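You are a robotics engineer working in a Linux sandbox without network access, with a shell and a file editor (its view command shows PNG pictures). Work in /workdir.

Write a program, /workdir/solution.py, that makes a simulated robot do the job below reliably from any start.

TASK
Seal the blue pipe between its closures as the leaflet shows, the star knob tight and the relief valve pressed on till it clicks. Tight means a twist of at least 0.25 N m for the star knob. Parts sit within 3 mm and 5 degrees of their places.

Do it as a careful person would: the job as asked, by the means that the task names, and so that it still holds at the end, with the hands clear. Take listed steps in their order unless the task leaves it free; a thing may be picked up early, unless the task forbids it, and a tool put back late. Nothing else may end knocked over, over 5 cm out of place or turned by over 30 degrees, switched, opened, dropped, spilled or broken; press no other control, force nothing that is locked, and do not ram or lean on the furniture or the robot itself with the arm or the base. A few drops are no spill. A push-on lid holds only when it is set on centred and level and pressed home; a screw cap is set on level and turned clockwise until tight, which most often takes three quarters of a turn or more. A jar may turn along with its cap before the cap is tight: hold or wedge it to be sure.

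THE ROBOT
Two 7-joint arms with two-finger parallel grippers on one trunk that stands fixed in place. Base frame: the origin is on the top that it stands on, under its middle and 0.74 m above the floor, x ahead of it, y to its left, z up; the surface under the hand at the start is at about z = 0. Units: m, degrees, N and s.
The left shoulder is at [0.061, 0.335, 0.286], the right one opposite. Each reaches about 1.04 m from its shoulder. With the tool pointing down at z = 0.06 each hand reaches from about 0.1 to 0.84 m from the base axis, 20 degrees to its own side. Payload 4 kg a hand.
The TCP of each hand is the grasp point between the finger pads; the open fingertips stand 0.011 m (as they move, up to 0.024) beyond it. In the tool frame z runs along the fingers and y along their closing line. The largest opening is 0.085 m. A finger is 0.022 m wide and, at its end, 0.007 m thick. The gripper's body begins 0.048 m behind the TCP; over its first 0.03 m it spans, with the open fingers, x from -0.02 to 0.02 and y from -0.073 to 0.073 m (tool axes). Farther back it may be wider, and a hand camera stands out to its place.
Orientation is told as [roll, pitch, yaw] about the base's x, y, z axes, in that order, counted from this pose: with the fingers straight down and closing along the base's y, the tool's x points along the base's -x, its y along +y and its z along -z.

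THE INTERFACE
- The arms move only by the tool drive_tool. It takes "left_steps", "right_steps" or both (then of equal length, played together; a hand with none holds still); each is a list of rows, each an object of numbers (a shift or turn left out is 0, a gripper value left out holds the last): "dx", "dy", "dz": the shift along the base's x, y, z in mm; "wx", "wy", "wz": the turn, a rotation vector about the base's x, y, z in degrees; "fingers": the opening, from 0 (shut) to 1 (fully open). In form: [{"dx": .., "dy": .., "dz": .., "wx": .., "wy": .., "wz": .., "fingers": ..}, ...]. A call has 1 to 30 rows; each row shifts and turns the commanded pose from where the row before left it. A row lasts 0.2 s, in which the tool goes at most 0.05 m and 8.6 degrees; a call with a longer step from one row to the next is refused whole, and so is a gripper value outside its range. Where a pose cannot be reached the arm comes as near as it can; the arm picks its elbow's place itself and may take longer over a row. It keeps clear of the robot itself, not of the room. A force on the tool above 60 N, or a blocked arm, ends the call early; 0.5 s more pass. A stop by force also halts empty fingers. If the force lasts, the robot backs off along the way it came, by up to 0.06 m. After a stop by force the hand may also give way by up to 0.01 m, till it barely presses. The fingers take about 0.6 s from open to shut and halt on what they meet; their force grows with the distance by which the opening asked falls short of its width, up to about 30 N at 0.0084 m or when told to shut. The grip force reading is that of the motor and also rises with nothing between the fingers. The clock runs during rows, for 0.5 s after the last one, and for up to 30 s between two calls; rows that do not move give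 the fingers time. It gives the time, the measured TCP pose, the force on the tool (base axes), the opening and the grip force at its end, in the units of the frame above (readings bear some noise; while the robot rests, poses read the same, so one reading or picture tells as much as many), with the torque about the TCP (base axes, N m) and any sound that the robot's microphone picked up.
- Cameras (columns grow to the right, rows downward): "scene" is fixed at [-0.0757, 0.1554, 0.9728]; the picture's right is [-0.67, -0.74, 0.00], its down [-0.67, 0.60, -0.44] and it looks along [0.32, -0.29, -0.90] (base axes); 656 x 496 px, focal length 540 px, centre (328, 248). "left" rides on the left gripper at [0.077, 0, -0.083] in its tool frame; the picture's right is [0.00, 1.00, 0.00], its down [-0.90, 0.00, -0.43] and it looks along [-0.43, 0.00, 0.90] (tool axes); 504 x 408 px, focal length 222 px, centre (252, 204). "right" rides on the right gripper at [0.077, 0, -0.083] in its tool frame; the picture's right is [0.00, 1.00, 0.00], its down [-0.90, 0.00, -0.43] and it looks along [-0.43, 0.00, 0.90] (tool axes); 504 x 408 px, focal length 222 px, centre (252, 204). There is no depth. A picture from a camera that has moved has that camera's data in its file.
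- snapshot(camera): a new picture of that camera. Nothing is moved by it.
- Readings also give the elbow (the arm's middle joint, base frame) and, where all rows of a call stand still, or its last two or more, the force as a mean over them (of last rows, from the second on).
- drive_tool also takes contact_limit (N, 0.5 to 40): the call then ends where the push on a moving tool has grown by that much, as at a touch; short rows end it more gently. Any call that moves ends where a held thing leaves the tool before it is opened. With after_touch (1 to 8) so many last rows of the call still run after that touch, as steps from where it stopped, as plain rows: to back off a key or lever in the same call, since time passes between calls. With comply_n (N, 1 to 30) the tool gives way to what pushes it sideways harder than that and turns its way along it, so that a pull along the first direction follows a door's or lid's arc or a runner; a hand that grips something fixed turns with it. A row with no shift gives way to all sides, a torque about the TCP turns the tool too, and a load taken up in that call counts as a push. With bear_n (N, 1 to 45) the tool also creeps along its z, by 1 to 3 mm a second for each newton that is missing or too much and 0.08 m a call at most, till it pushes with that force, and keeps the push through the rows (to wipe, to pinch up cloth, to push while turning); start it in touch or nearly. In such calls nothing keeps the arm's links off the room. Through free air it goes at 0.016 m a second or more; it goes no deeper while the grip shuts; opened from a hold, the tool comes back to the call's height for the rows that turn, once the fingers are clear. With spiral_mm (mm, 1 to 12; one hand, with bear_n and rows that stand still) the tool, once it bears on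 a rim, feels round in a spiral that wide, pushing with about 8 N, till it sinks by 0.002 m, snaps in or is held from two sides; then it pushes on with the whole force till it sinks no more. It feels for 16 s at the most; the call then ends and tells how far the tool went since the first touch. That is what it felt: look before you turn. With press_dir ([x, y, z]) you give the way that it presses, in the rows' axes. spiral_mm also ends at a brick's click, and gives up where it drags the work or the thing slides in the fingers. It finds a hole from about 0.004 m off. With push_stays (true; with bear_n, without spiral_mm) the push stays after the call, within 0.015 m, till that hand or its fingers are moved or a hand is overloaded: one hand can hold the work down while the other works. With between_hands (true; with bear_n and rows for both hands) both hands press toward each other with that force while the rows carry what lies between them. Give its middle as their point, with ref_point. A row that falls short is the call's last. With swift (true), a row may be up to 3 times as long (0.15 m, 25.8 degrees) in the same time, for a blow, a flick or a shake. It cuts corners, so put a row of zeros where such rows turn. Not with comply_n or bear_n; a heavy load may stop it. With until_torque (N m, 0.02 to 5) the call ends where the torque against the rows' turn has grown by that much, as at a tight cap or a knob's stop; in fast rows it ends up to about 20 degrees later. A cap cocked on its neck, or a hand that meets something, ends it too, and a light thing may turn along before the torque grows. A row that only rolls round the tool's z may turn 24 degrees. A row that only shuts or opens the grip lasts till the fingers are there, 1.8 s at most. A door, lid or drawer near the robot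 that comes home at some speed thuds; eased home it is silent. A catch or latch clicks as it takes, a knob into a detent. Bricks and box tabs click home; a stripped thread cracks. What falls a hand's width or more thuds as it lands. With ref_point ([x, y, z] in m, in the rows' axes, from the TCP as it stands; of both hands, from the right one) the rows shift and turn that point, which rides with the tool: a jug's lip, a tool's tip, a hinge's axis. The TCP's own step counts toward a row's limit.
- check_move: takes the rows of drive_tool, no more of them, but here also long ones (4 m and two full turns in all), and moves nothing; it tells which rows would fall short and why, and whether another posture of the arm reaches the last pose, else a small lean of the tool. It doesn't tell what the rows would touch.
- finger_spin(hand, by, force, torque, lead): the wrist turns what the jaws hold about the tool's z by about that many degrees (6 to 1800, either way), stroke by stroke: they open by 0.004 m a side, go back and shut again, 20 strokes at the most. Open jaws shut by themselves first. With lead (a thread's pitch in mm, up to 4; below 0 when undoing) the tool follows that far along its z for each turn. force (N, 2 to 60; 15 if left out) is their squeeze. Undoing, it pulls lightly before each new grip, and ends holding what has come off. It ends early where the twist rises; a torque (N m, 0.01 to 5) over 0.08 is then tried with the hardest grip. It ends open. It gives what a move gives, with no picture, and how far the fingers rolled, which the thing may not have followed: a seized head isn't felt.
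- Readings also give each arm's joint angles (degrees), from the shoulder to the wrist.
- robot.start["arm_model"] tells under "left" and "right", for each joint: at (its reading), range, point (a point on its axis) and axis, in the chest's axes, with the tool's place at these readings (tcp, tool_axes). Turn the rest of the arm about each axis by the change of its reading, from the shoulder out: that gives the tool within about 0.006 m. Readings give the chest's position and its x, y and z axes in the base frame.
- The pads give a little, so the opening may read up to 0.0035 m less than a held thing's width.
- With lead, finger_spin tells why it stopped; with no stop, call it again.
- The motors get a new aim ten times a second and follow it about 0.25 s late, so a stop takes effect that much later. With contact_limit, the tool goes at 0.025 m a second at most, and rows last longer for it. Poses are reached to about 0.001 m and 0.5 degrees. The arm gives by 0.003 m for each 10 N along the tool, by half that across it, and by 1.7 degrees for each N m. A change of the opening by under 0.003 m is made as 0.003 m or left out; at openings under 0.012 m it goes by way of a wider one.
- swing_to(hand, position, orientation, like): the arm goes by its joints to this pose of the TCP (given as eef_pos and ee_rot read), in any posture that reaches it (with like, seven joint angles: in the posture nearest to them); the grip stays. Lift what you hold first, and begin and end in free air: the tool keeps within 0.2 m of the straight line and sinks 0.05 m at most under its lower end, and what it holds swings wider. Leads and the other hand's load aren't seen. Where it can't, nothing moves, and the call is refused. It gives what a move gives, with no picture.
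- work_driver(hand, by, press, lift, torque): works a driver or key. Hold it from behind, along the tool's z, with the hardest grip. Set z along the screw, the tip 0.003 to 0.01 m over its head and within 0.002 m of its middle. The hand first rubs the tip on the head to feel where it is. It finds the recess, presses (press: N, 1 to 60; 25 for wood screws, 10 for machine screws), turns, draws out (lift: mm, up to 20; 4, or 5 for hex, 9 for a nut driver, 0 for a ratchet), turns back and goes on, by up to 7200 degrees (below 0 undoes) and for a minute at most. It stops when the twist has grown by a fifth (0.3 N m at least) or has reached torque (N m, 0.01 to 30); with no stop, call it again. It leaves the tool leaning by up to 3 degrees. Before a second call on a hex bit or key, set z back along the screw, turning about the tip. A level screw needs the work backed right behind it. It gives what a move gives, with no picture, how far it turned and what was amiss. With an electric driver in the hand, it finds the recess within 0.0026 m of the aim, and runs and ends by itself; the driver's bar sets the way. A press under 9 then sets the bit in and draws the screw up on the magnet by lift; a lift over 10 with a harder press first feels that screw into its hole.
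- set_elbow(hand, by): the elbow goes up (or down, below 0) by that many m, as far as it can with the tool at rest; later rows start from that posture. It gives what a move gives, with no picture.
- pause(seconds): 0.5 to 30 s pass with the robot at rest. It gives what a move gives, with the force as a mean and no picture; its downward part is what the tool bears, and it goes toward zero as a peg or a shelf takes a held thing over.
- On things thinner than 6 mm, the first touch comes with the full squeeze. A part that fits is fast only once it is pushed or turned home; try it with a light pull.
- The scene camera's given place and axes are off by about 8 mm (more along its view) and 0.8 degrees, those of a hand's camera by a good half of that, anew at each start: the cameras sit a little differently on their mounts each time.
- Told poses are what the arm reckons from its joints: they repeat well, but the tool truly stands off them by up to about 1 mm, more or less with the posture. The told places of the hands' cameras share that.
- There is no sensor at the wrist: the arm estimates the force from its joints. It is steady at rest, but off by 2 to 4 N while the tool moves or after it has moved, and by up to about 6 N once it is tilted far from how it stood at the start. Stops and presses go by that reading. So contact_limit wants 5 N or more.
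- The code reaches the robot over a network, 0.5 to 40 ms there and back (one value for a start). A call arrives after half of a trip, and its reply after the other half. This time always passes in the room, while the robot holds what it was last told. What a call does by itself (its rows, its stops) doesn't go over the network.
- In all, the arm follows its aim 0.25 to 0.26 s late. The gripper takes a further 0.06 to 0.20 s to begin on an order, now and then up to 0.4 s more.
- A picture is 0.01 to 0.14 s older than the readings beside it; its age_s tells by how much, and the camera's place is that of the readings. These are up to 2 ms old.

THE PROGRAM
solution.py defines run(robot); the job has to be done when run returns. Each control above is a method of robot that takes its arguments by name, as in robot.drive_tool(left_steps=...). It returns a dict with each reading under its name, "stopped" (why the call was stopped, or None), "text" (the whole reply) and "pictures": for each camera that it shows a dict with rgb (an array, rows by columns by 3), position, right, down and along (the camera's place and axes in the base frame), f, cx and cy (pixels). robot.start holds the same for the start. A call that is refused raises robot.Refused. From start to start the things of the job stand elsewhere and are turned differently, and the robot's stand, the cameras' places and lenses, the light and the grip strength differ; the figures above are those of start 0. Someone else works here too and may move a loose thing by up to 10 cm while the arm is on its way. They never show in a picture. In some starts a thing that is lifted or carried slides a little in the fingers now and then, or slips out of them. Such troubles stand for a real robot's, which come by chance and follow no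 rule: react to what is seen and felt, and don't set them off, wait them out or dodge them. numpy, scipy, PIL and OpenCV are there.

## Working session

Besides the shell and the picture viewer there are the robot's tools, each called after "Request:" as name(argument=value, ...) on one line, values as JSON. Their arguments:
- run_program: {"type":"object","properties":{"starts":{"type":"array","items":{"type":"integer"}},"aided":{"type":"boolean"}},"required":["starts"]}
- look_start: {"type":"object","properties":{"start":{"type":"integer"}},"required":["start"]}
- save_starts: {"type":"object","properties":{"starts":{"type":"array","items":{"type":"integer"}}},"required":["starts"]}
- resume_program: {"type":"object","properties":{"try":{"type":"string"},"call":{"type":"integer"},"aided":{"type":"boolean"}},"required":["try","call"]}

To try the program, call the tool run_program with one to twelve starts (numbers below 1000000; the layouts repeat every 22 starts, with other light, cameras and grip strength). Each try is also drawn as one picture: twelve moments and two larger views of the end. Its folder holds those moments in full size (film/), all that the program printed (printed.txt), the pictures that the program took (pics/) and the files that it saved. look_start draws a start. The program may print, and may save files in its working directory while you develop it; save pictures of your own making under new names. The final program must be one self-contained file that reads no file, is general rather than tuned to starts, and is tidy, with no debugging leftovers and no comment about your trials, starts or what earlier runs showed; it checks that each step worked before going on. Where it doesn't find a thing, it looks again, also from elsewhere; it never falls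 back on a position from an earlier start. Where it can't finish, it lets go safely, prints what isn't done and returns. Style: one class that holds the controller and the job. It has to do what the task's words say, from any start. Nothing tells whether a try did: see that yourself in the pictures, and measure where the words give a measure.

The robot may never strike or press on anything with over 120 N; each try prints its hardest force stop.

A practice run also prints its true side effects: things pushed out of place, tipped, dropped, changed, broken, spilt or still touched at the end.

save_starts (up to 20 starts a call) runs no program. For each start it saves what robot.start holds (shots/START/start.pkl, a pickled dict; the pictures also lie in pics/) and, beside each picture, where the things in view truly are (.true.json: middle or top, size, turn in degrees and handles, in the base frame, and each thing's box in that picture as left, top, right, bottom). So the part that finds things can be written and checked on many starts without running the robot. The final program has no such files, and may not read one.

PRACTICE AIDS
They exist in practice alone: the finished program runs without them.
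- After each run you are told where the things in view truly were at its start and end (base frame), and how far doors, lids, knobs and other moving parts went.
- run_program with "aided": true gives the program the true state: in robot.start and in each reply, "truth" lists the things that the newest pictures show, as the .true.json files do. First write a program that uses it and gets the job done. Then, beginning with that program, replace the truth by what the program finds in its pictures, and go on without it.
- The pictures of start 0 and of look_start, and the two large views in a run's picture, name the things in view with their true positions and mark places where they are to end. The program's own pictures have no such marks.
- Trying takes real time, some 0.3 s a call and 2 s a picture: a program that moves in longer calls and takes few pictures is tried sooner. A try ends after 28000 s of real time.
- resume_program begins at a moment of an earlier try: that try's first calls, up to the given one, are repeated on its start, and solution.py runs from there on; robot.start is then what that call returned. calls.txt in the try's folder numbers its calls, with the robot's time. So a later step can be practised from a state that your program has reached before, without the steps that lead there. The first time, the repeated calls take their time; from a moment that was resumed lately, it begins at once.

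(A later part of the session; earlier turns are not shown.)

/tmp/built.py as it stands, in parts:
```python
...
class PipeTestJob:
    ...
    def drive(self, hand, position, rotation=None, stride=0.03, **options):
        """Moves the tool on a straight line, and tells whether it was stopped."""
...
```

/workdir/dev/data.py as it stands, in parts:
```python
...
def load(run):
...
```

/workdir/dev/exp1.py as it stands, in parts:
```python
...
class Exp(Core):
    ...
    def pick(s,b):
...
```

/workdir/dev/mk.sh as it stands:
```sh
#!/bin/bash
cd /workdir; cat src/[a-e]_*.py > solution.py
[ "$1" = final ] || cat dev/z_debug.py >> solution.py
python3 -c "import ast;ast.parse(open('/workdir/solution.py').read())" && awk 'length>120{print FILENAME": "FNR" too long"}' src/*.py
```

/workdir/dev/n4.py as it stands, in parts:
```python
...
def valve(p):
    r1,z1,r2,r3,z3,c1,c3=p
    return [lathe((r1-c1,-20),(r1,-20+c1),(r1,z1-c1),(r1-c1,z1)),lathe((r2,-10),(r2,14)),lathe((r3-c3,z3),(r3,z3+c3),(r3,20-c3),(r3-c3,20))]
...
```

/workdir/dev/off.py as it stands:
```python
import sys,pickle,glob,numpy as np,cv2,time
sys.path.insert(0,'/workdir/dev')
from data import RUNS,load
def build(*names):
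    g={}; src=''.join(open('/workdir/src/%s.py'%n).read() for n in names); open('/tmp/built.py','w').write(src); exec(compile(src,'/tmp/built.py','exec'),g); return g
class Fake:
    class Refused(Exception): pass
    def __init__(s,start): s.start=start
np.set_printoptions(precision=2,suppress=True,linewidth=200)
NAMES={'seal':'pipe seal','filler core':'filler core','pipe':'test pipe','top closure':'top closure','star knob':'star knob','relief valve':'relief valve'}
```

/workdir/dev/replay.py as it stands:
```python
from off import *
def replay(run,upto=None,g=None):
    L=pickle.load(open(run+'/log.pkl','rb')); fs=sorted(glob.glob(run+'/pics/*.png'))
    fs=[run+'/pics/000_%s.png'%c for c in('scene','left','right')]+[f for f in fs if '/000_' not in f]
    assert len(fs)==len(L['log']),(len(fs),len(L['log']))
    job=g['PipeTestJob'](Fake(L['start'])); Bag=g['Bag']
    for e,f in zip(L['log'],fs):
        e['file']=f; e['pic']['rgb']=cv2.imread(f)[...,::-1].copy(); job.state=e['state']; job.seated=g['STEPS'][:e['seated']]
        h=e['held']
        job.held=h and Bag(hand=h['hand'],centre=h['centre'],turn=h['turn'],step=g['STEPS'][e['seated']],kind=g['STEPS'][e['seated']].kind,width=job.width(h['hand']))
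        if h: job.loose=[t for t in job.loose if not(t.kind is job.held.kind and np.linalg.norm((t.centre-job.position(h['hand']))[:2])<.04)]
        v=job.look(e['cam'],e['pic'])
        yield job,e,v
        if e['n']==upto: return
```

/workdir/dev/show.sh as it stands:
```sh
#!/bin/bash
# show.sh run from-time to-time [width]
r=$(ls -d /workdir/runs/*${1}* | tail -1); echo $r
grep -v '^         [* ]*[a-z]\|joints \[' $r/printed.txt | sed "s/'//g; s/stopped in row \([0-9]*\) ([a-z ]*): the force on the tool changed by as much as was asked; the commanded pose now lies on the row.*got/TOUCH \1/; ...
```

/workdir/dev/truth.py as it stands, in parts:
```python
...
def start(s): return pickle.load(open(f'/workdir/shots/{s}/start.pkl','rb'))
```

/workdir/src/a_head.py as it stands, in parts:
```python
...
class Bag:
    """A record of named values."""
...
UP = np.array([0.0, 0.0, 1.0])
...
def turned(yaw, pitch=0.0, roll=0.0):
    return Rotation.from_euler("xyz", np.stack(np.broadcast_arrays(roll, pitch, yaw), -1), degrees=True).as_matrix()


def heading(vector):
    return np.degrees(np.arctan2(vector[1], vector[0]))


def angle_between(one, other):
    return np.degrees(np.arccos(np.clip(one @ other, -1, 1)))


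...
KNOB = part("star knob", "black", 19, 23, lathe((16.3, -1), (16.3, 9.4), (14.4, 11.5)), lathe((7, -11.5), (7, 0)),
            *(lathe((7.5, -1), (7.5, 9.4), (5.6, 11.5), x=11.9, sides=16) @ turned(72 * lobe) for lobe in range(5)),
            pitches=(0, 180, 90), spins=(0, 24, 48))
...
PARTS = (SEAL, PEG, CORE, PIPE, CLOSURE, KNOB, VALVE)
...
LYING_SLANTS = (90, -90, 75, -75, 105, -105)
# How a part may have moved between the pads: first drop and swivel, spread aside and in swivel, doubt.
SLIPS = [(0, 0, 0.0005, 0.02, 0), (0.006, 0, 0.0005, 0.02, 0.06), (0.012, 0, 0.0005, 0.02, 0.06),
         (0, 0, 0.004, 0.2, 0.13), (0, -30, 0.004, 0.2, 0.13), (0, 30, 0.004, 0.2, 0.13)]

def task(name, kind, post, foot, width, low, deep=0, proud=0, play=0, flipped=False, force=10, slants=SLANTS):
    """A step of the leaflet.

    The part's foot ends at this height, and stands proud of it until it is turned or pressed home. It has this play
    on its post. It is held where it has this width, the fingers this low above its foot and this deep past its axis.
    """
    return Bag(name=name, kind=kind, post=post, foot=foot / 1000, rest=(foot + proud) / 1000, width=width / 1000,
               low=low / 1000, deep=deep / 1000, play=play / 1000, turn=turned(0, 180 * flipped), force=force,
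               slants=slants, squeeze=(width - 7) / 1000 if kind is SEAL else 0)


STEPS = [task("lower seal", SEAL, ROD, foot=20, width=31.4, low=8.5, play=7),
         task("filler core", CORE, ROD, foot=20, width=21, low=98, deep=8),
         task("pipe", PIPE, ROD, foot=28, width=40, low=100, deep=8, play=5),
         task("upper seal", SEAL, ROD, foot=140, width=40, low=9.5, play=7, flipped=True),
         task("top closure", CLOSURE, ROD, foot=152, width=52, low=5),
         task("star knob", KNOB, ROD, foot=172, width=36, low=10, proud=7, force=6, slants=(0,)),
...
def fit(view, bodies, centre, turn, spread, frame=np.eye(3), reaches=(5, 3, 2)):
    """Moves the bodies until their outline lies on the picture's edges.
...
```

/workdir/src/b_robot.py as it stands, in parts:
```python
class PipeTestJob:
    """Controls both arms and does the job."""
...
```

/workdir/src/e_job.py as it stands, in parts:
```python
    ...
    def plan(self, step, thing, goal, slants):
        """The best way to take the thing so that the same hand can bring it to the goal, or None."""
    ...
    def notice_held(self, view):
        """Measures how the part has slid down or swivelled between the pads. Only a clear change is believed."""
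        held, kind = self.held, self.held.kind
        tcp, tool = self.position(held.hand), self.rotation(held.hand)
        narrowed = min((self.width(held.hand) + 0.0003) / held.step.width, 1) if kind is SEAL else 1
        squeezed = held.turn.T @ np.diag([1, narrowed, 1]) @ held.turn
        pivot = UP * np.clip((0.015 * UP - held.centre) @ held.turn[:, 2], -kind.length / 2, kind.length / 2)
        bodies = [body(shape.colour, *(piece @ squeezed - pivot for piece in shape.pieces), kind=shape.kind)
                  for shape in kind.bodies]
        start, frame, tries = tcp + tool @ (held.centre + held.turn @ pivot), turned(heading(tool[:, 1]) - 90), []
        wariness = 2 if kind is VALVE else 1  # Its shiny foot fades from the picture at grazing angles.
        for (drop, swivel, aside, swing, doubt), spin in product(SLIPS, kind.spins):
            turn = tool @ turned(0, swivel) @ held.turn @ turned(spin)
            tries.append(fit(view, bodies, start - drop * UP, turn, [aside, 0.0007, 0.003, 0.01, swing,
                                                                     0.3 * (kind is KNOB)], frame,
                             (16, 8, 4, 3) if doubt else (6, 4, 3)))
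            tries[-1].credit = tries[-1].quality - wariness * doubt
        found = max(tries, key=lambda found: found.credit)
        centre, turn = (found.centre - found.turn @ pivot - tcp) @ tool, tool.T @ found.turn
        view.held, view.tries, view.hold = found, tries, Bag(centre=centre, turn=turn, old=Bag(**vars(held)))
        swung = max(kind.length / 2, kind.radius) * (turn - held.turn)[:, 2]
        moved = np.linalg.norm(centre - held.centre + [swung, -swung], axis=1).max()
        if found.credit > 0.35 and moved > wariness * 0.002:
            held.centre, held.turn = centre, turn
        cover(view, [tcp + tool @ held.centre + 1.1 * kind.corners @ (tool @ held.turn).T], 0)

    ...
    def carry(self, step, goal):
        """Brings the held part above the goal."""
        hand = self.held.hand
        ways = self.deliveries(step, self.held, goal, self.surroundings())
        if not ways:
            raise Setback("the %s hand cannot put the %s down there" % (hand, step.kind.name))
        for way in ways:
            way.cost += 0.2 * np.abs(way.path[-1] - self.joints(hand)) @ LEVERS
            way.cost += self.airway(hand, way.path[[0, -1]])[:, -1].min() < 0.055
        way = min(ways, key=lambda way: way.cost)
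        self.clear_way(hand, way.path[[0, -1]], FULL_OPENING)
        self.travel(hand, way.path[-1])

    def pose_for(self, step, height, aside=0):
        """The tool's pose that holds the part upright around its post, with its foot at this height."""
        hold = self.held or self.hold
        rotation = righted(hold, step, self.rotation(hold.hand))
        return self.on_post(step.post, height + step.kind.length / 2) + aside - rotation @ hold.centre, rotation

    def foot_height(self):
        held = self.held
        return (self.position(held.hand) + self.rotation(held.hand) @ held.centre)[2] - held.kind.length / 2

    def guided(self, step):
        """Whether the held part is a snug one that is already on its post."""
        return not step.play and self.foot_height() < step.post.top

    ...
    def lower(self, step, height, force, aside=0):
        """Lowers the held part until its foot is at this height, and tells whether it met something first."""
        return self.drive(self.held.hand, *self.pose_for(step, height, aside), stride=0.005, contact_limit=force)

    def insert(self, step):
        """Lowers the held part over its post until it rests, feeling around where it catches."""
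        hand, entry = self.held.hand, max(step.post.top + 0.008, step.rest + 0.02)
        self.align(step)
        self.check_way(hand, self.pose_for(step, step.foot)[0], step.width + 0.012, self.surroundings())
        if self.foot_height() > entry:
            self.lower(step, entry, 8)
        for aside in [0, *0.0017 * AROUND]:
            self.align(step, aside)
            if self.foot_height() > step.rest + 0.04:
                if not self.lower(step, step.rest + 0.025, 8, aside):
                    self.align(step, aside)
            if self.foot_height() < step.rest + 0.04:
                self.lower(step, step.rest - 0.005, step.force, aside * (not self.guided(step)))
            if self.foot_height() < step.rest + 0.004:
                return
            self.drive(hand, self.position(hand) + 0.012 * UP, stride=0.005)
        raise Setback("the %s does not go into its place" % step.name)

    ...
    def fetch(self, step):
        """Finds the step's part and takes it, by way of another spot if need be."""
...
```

```bash
cd /workdir; dev/show.sh 020_start9 66 125 260 | grep -v "swing\|fingers"; cd dev; python3 ov2.py 020_start9:20,23,24 020_start5:16,17 020_start11:16
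```

```text
/workdir/runs/020_start9
 68.1 l drive 11x{dz: 18.35} -> [201.9 -14.5 258. ] [0.1, -37.9, -165.0] F [-1.0, -0.3, 0.5] w 44.1 0.0 
STEP filler core 68.1
 PLAN filler core [275.8 179.7 65. ] left cost 1.23 pick 0.15 drop 0.48 tilt 15 slant 15 [ 23.2 19. 0.1 124.6 -12.2 49. -29.1]
 LOOK 15 left 0.6s plate q0.83 s0.98 u2.6 [201.3 -37.9] yaw-73.2 e[ 0.3 -0.9 -0.5]
 76.4 l drive 4x{dx: -0.16, dy: -0.19, dz: -23.62, wx: -0.01, wy: -0.05, wz: -0.02} -> [279.1 180.2 272. ] [0.1, -15.2, -165.1] F [0.4, -0.4, 0.8] w 85.1 0.0 
 LOOK 16 left 0.5s plate q0.86 s0.98 u2.4 [201. -37.4] yaw-73.1 e[ 0. -0.4 -0.5]
 79.2 l drive 3x{dx: -0.04, dy: 0.09, dz: -26.76, wx: -0.06, wy: 0.09, wz: 0.04} -> [279.6 180.2 191.9] [0.2, -15.2, -165.1] F [1.1, 0.7, -0.1] w 39.5 0.0 
 LOOK 17 left 0.4s plate q0.82 s0.93 u2.6 [201.5 -37.5] yaw-73.2 e[ 0.5 -0.5 -0.5]
 82.5 l drive 2x{dx: -0.32, dy: 0.04, dz: -29.99, wx: 0.12, wy: -0.07, wz: 0.02} {contact_limit: 12} -> [278.5 180.4 131.8] [0.2, -15.1, -165.1] F [0.2, 1.0, 0.2] w 39.5 0.1 
 LOOK 18 left 0.3s plate q0.78 s0.77 u3.4 [200.9 -37.8] yaw-73.2 e[-0.1 -0.8 -0.5]
 86.9 l drive 12x{dz: 19.38} -> [278.2 180.9 364.7] [0.0, -14.9, -165.0] F [0.5, -0.4, -1.4] w 20.6 31.1 
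 LOOK 19 left 0.5s plate q0.83 s0.98 u2.6 [201.1 -37.2] yaw-73.3 e[ 0.1 -0.2 -0.5] | HELD q[0.78, 0.78, 0.74, 0.78] s0.85 d[ 0. 0.2 -0.1] r[-0.3 0. 0.1] e[-0.9 -0.4 -0.1] now e[-1. -0.2 -0.2]
 LOOK 20 left 0.5s plate q0.88 s0.98 u1.8 [201.6 -37.7] yaw-73.2 e[ 0.6 -0.7 -0.5] | HELD q[0.64, 0.63, 0.63, 0.62] s0.81 d[ 0. 0.3 -5.2] r[-0.2 1.5 0.1] e[ 1.3 -0.2 4.7] ADOPT now e[ 1.3 -0.2 4.7]
 91.9 l drive 1x{dx: 2.5, dy: 1.05, dz: -0.1, wx: -0.39, wy: 1.49} -> [199.1 -13.6 358.9] [-0.4, -16.5, -149.7] F [-0.5, -0.3, -0.3] w 20.6 31.1 
 92.6 l drive 1x{dx: 0.1, dy: -0.65, dz: -0.5, wx: -0.14, wy: -0.1, wz: -0.43} -> [198.5 -14.5 358.6] [-0.4, -16.4, -150.2] F [0.0, 0.6, -0.6] w 20.6 30.8 
 95.0 l drive 9x{dx: 0.08, dy: 0.03, dz: -4.99, wx: -0.02} {contact_limit: 8} -> [199.7 -14.8 313. ] [0.1, -16.4, -150.3] F [0.6, 0.5, 1.3] w 20.6 30.8 
 foot 194.3 (rest 20.0)
 LOOK 21 left 0.5s plate q0.88 s0.94 u1.7 [201.3 -37.7] yaw-73.1 e[ 0.3 -0.7 -0.5] | HELD q[0.72, 0.71, 0.72, 0.71] s0.79 d[-0. -0. -2.6] r[-0.1 0.9 0. ] e[1.6 1. 6.8] T2 ADOPT now e[1.6 1. 6.8] T2
 96.3 l drive 1x{dx: -0.67, dy: 0.48, dz: -0.07, wx: -0.14, wy: 1.0} -> [199.2 -14. 313.2] [-0.3, -17.5, -150.2] F [0.0, 0.9, 1.1] w 20.6 30.7 
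 97.4 l drive 30x{dx: -0.01, dy: -0.01, dz: -5.07} {contact_limit: 8} -> [199.4 -14.3 310.8] [-0.2, -17.4, -150.3] F [0.3, 0.3, 0.6] w 20.6 30.2 ["TOUCH 3"]
 foot 194.7 (rest 20.0)
 98.5 l drive 3x{dz: 4.0} -> [198.9 -13.9 323.2] [-0.2, -17.4, -150.3] F [-0.8, -0.2, 0.2] w 20.6 31.0 
 LOOK 22 left 0.5s plate q0.89 s0.95 u1.7 [201.2 -37.5] yaw-73.2 e[ 0.2 -0.5 -0.5] | HELD q[0.67, 0.71, 0.71, 0.72] s0.82 d[ 0.3 -0.2 3. ] r[ 0.2 -0.7 -0.1] e[1.1 0.5 4.1] T3 ADOPT now e[1.1 0.5 4.1] T3
 99.8 l drive 1x{dx: -0.14, dy: -0.28, dz: 0.07, wx: 0.27, wy: -0.74} -> [198.7 -14. 322.7] [-0.4, -16.9, -150.2] F [-0.1, 0.2, 0.0] w 20.6 30.9 
 106.6 l drive 30x{dy: -0.01, dz: -5.29, wy: -0.01} {contact_limit: 8} -> [198.8 -14.4 163.9] [-0.4, -16.8, -150.3] F [-2.6, -1.5, 1.5] w 20.6 30.7 
 foot 44.8 (rest 20.0)
 LOOK 23 left 0.4s plate q0.70 s0.64 u1.7 [200.6 -37.8] yaw-72.9 e[-0.4 -0.8 -0.5] | HELD q[0.79, 0.8, 0.79, 0.76] s0.80 d[ 0.8 0.1 -3. ] r[-0.1 1.9 0. ] e[2. 0.3 7.4] T1 ADOPT now e[2. 0.3 7.4] T1
 109.0 l drive 7x{dx: -0.05, dz: -4.64, wx: -0.15, wy: 0.2} {contact_limit: 10} -> [198.9 -14.4 143.4] [0.0, -17.9, -150.4] F [-0.6, 0.5, 1.1] w 20.6 31.0 ["TOUCH 7"]
 foot 27.0 (rest 20.0)
 110.1 l drive 3x{dz: 4.0} -> [198.8 -14.1 155.4] [0.1, -17.9, -150.4] F [0.2, 0.7, -0.1] w 20.6 30.8 
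 LOOK 24 left 0.2s plate q0.63 s0.66 u1.6 [200.4 -38. ] yaw-72.9 e[-0.6 -1. -0.5] | HELD q[0.77, 0.78, 0.78, 0.78] s0.80 d[ 0.6 -0.3 -3.7] r[ 0.3 2.1 -0.1] e[ 2.6 0.7 10.3] ADOPT now e[ 2.6 0.7 10.3]
 111.9 l drive 6x{dx: -0.06, dy: -0.03, dz: -4.58, wx: -0.24, wy: 0.39} {contact_limit: 10} -> [198.4 -14.4 143.2] [0.3, -19.6, -150.5] F [0.5, 0.4, 1.3] w 20.6 30.6 ["TOUCH 5"]
 foot 30.2 (rest 20.0)
 113.1 l drive 3x{dz: 4.0} -> [198.6 -14.3 154.9] [0.3, -19.6, -150.5] F [0.1, -0.3, 0.1] w 20.6 30.6 
 LOOK 25 left 0.2s plate q0.67 s0.67 u1.6 [200.6 -38. ] yaw-72.9 e[-0.4 -1. -0.5] | HELD q[0.78, 0.78, 0.75, 0.77] s0.79 d[ 1.5 -0.1 1.3] r[ 0.3 1.3 -0.1] e[1.9 0.1 8.2] ADOPT now e[1.9 0.1 8.2]
 115.0 l drive 6x{dx: 0.03, dy: 0.04, dz: -4.23, wx: -0.22, wy: 0.32} {contact_limit: 10} -> [199. -14.2 142.8] [0.3, -21.2, -150.6] F [-0.1, 0.2, 2.3] w 20.6 30.2 ["TOUCH 5"]
 foot 28.2 (rest 20.0)
 116.1 l drive 3x{dz: 4.0} -> [198.7 -14.2 154.8] [0.3, -21.1, -150.5] F [2.2, 2.5, -2.0] w 20.6 30.6 
 LOOK 26 left 0.2s plate q0.62 s0.68 u1.6 [200.3 -38. ] yaw-72.9 e[-0.7 -1. -0.5] | HELD q[0.8, 0.8, 0.79, 0.78] s0.82 d[1.5 0.1 3.1] r[-0.1 0.4 0. ] e[1. 0.5 4.8] ADOPT now e[1. 0.5 4.8]
 117.9 l drive 5x{dy: 0.06, dz: -4.38, wx: -0.14, wy: 0.21} {contact_limit: 10} -> [199.1 -13.9 142.7] [0.4, -21.9, -150.6] F [0.0, 1.4, 1.4] w 20.6 30.9 ["TOUCH 5"]
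 foot 24.8 (rest 20.0)
 119.0 l drive 3x{dz: 4.0} -> [199. -13.8 154.5] [0.4, -22.2, -150.5] F [3.0, 1.8, -0.7] w 20.6 30.5 
 LOOK 27 left 0.2s plate q0.67 s0.69 u1.6 [200.3 -37.9] yaw-72.8 e[-0.7 -0.9 -0.5] | HELD q[0.76, 0.75, 0.75, 0.77] s0.84 d[ 0.8 -0.1 4.1] r[-0. -0.9 0. ] e[-0.4 -0.1 0.6] ADOPT now e[-0.4 -0.1 0.6]
 120.8 l drive 4x{dx: -0.11, dy: -0.04, dz: -4.37, wx: 0.09, wy: -0.15} {contact_limit: 10} -> [199.2 -14. 142.7] [0.4, -21.8, -150.5] F [1.8, 0.9, 1.5] w 20.6 30.6 ["TOUCH 4"]
 foot 20.7 (rest 20.0)
 LOOK 28 left 0.4s plate q0.67 s0.88 u1.2 [200. -38.] yaw-72.9 e[-1. -1. -0.5]
 SEAT filler core foot 20.1 (rest 20.0, home 20.0) q0.71 s1.00 [ 0.1 -0.3] tilt 0 e[-0.3 -0.3 0.1]
 123.9 l drive 6x{dz: 19.54} -> [198.3 -14. 260.3] [0.4, -21.7, -150.5] F [0.5, 0.5, 0.8] w 32.9 0.0 
STEP pipe 123.9
 PLAN pipe [169. 317.5 60. ] right cost 1.78 pick 0.18 drop 0.28 tilt 30 slant 30 [ 67.1 48.4 -0. 74.8 -36.7 50.8 -89.9]
```

View /workdir/pics/t.png

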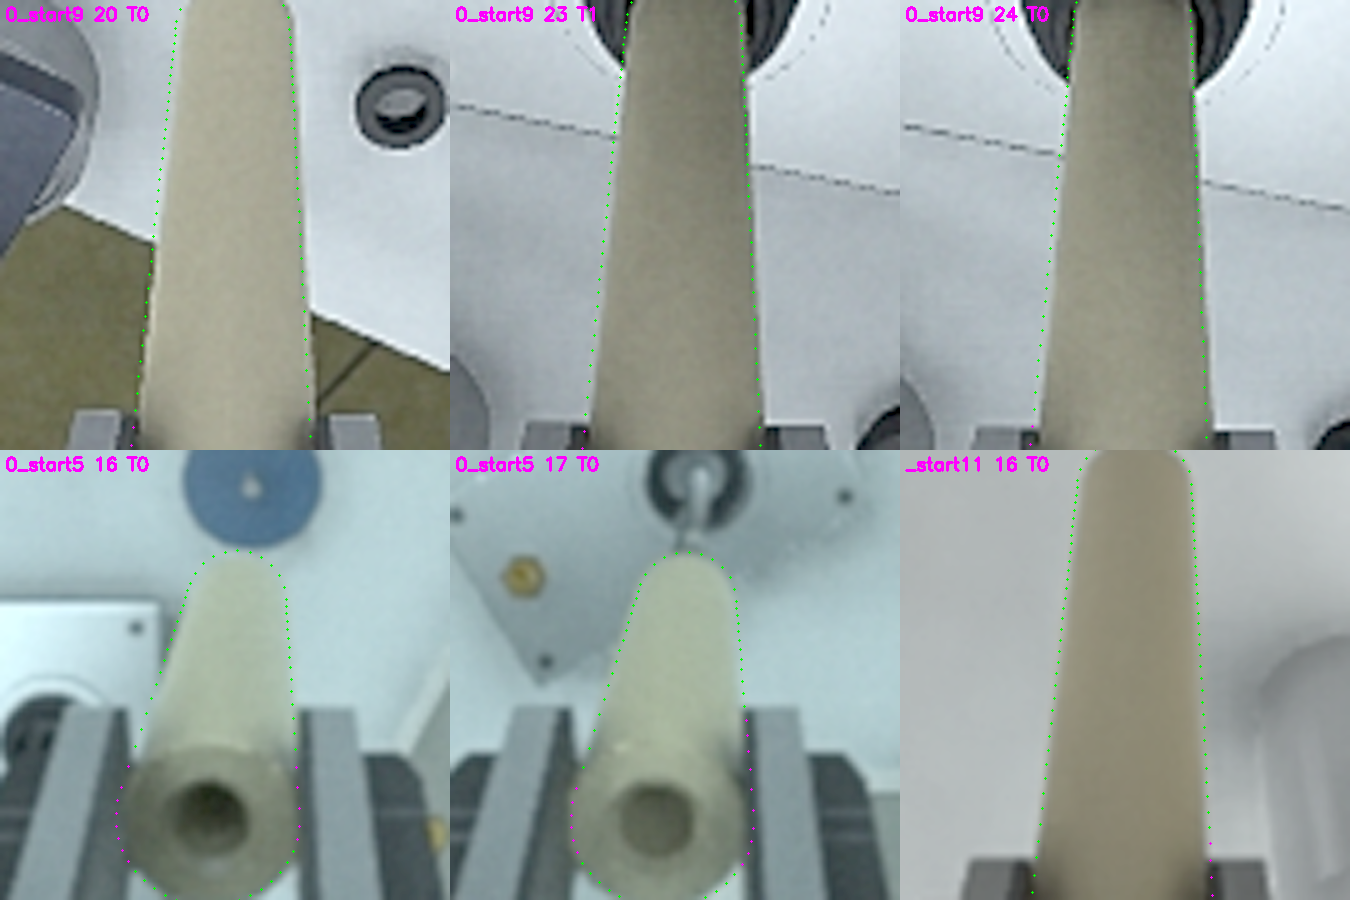

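```bash
cd /workdir; python3 - <<'E'
p='src/a_head.py'; s=open(p).read()
old=s[s.index("# How a part may have moved"):s.index("def task(")]
s=s.replace(old,'''SLIPS = [Bag(drop=0, swivel=0, spread=(0.0002, 0.0007, 0.0002, 0.01, 0.004), reaches=(4, 3), doubt=0)] + [
    Bag(drop=drop, swivel=0, spread=(0.0005, 0.0007, 0.002, 0.01, 0.02), reaches=(8, 4, 3), doubt=0.07)
    for drop in (0.002, 0.007, 0.013)] + [
    Bag(drop=0, swivel=swivel, spread=(0.004, 0.0007, 0.002, 0.01, 0.2), reaches=(16, 8, 4, 3), doubt=0.15)
    for swivel in (0, -30, 30)]


''')
open(p,'w').write(s)
p='src/e_job.py'; s=open(p).read()
old=s[s.index("        for (drop, swivel, aside"):s.index("        found = max(tries, key=lambda found: found.credit)")]
s=s.replace(old,'''        for slip, spin in product(SLIPS, kind.spins):
            found = fit(view, bodies, start - slip.drop * UP, tool @ turned(0, slip.swivel) @ held.turn @ turned(spin),
                        [*slip.spread, 0.3 * (kind is KNOB)], frame, slip.reaches)
            found.credit = found.quality - wariness * slip.doubt - 30 * max(found.centre[2] - start[2], 0)
            tries.append(found)
''')
open(p,'w').write(s)
for p in('dev/z_debug.py','dev/h6.py'):
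    s=open(p).read().replace("(6,-1)","(7,-1)"); open(p,'w').write(s)
E
dev/mk.sh; cd dev; python3 h6.py 019 020 2>&1 | tail -80
```

```text
9_start1 34 pipe [83 87 86 83 91 84 73] fit [-0.8 -0.1  3.1] tilt 0.1/0  now [-1.4  0.4  3.1]
9_start1 59 star knob [84 90 91 20 91 77 89] fit [-1.2 -0.7  0.2] tilt 0.1/0  now [-1.8 -0.9 -0.3]
9_start1 60 star knob [75 80 83 25 82 81 79] fit [-1.4 -1.   0.6] tilt 0.3/1  now [-2.2 -1.1  0. ]
9_start2 71 relief valve [39 58 42 25 49 11 49] fit [ 1.   0.5 -2. ] tilt 0.9/5  now [ 1.2  0.7 -0.4]
9_start2 73 relief valve [39 49 45 26 34 25 40] fit [ 1.4  0.3 -0.9] tilt 1.8/4  now [ 1.5  0.4 -0.8]
9_start2 75 relief valve [42 63 58 28 52 65 45] fit [ 1.2  1.1 -2.9] tilt 1.8/5  now [ 1.3  1.  -0.9]
9_start2 76 relief valve [42 59 47 29 40 29 43] fit [ 1.2  1.1 -2.9] tilt 2.2/5  now [ 1.2  0.9 -0.6]
9_start3 90 star knob [63 84 85 21 86 76 86] fit [ 0.1 -0.9  0.7] tilt 0.3/2  now [ 0.6 -1.7 -0.4]
9_start3 99 relief valve [15 38 35 11 46 47 27] fit [ 0.5  0.6 -2.2] tilt 88.3/90  now [ 0.7  0.7 -0.3]
9_start8 54 star knob [54 84 82 12 81 74 84] fit [ 0.8 -1.4  1.9] tilt 0.1/1 ADOPT now [ 0.8 -1.4  1.9]
9_start8 55 star knob [78 78 80 12 80 77 76] fit [ 0.5 -0.7  2.1] tilt 0.3/1  now [ 0.4 -0.8  2.1]
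9_start8 56 star knob [76 77 77 13 79 73 79] fit [ 0.5 -0.8  2.1] tilt 0.3/1  now [ 0.5 -0.8  2.1]
0_start3 31 pipe [83 90 90 88 87 88 91] fit [ 1.   0.1 -2. ] tilt 1.0/0 ADOPT now [ 1.   0.1 -2. ]
0_start3 32 pipe [83 87 88 84 88 79 88] fit [ 0.2  1.8 -2.6] tilt 0.1/1  now [ 0.3  1.9 -2.6]
0_start3 33 pipe [82 79 81 80 78 73 79] fit [ 0.5  1.6 -2. ] tilt 1.5/0  now [ 0.5  1.6 -2. ]
0_start3 34 pipe [72 85 83 70 84 54 84] fit [-0.   0.3 -2.5] tilt 0.9/0 ADOPT now [-0.   0.3 -2.5]
0_start3 71 star knob [53 53 56 59 69 73 67] fit [-1.9  0.5 -1.6] tilt 36.7/46 ADOPT now [-1.9  0.5 -1.6]
0_start3 72 star knob [72 74 73 72 78 76 69] fit [-1.6  0.6 -2.8] tilt 14.8/22  now [-1.4  0.5 -2.8]
0_start3 73 star knob [70 70 70 71 79 73 70] fit [-0.8  0.7 -3.2] tilt 15.1/23  now [-0.6  0.7 -3.2]
0_start3 74 star knob [76 78 75 70 81 79 74] fit [-0.4  0.7 -4.5] tilt 14.8/21  now [-0.5  0.8 -4.5]
0_start3 83 relief valve [15 33 32 16 42 42 28] fit [ 2.4  1.3 -2.4] tilt 89.3/90  now [ 2.5  1.2 -0. ]
0_start3 84 relief valve [42 48 48 49 60 12 55] fit [-0.4 -0.4  2.9] tilt 0.3/0  now [-0.  -0.4  3. ]
0_start3 85 relief valve [39 45 44 42 62 62 44] fit [-0.4 -0.4  2.1] tilt 2.8/3  now [-0.1 -0.6  2.2]
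0_start5 7 seal [63 65 64 11 65 65 43] fit [ 2.2 -0.5 -0.2] tilt 0.3/0  now [ 2.  -0.4  0.1]
0_start5 8 seal [74 76 70  8 77 76 50] fit [ 2.2 -0.9 -0.4] tilt 0.3/0  now [ 2.1 -0.9 -0.3]
0_start5 9 seal [75 77 77 13 77 77 47] fit [ 2.1 -0.5  0.5] tilt 0.3/0  now [ 2.1 -0.5  0.6]
0_start5 16 filler core [62 67 66 65 65 45 70] fit [0.3 1.2 3.8] tilt 0.3/0  now [0.2 0.8 4. ]
0_start5 17 filler core [79 86 85 83 86 43 78] fit [-0.7 -0.4  2.4] tilt 0.4/0 ADOPT now [-0.7 -0.4  2.4]
0_start5 18 filler core [84 84 82 80 84 44 70] fit [-0.9 -0.4  2.5] tilt 0.4/0  now [-0.9 -0.4  2.6]
0_start5 19 filler core [65 67 66 59 70 11 50] fit [-0.8 -0.7  2. ] tilt 0.1/1  now [-0.6 -0.8  2.1]
0_start9 23 filler core [71 79 75 71 81 66 81] fit [ 0.1 -0.7  0.2] tilt 0.4/1 ADOPT now [ 0.1 -0.7  0.2]
0_start9 25 filler core [64 72 68 67 78 67 77] fit [-0.9 -1.4 -1.2] tilt 0.8/0 ADOPT now [-0.9 -1.4 -1.2]
0_start9 26 filler core [69 75 71 71 79 65 78] fit [-1.9 -1.1 -1.1] tilt 2.0/0  now [-2.3 -1.2 -1.1]
0_start9 27 filler core [66 76 69 66 79 61 80] fit [-2.7 -1.4 -1.2] tilt 3.1/0  now [-3.1 -1.5 -1.2]
0_start9 34 pipe [65 74 73 57 75 74 74] fit [-1.   0.4 -0.8] tilt 0.9/0 ADOPT now [-1.   0.4 -0.8]
```

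```bash
cd /workdir; python3 - <<'E'
p='src/e_job.py'; s=open(p).read()
s=s.replace('''        return self.drive(self.held.hand, *self.pose_for(step, height, aside), stride=0.005, contact_limit=force)
''','''        hand = self.held.hand
        position, rotation = self.pose_for(step, height, aside)
        if self.guided(step):
            position, rotation = self.position(hand) + (height - self.foot_height()) * UP, None
        return self.drive(hand, position, rotation, stride=0.005, contact_limit=force)
''').replace("aside * (not self.guided(step)))","aside)")
open(p,'w').write(s)
E
dev/mk.sh; cd dev; cat > r3.py <<'E'
from replay import *
G=build('a_head','b_robot','c_see','d_move','e_job'); globals().update(G)
np.set_printoptions(precision=1,suppress=True,linewidth=200)
for run in sys.argv[1:]:
    run='/workdir/runs/'+run; D=pickle.load(open(run+'/valve.pkl','rb')); L=pickle.load(open(run+'/log.pkl','rb'))
    job=PipeTestJob(Fake(L['start'])); job.state=D['state']; job.seated=STEPS[:6]
    job.plate,job.leaflet,job.wall=(Bag(**D[k]) for k in('plate','leaflet','wall'))
    job.loose=[Bag(**{**t,'kind':next(k for k in PARTS if k.name==t['kind'])}) for t in D['loose']]
    job.survey=lambda k:None
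    job.take=lambda step,plan:print('take',plan.hold.hand,plan.cost,angle_between(plan.pick.rotation[:,2],-UP),angle_between(plan.drop.rotation[:,2],-UP))
    job.put_down=lambda step,goal:print('put',1000*goal.centre,heading(goal.turn[:,2]))
    t=time.time(); job.fetch(STEPS[6]); print(run,time.time()-t)
E
python3 r3.py 020_start4 020_start5 020_start9 020_start13
```

```text
take right 1.5024158825959777 8.537736462515939e-07 0.0
put [ 275.6 -115.2   11.2] -30.000000000000036
/workdir/runs/020_start4 7.043851613998413
take right 3.257912321814221 14.999999999999996 15.000000000000018
put [202.4 309.4  11.2] -59.99999999999999
/workdir/runs/020_start5 18.32520365715027
take right 4.0032564549922744 25.000000000000004 65.0
/workdir/runs/020_start9 0.2987525463104248
take right 2.6735369343029545 24.99999999999999 65.0
/workdir/runs/020_start13 0.4021267890930176
```

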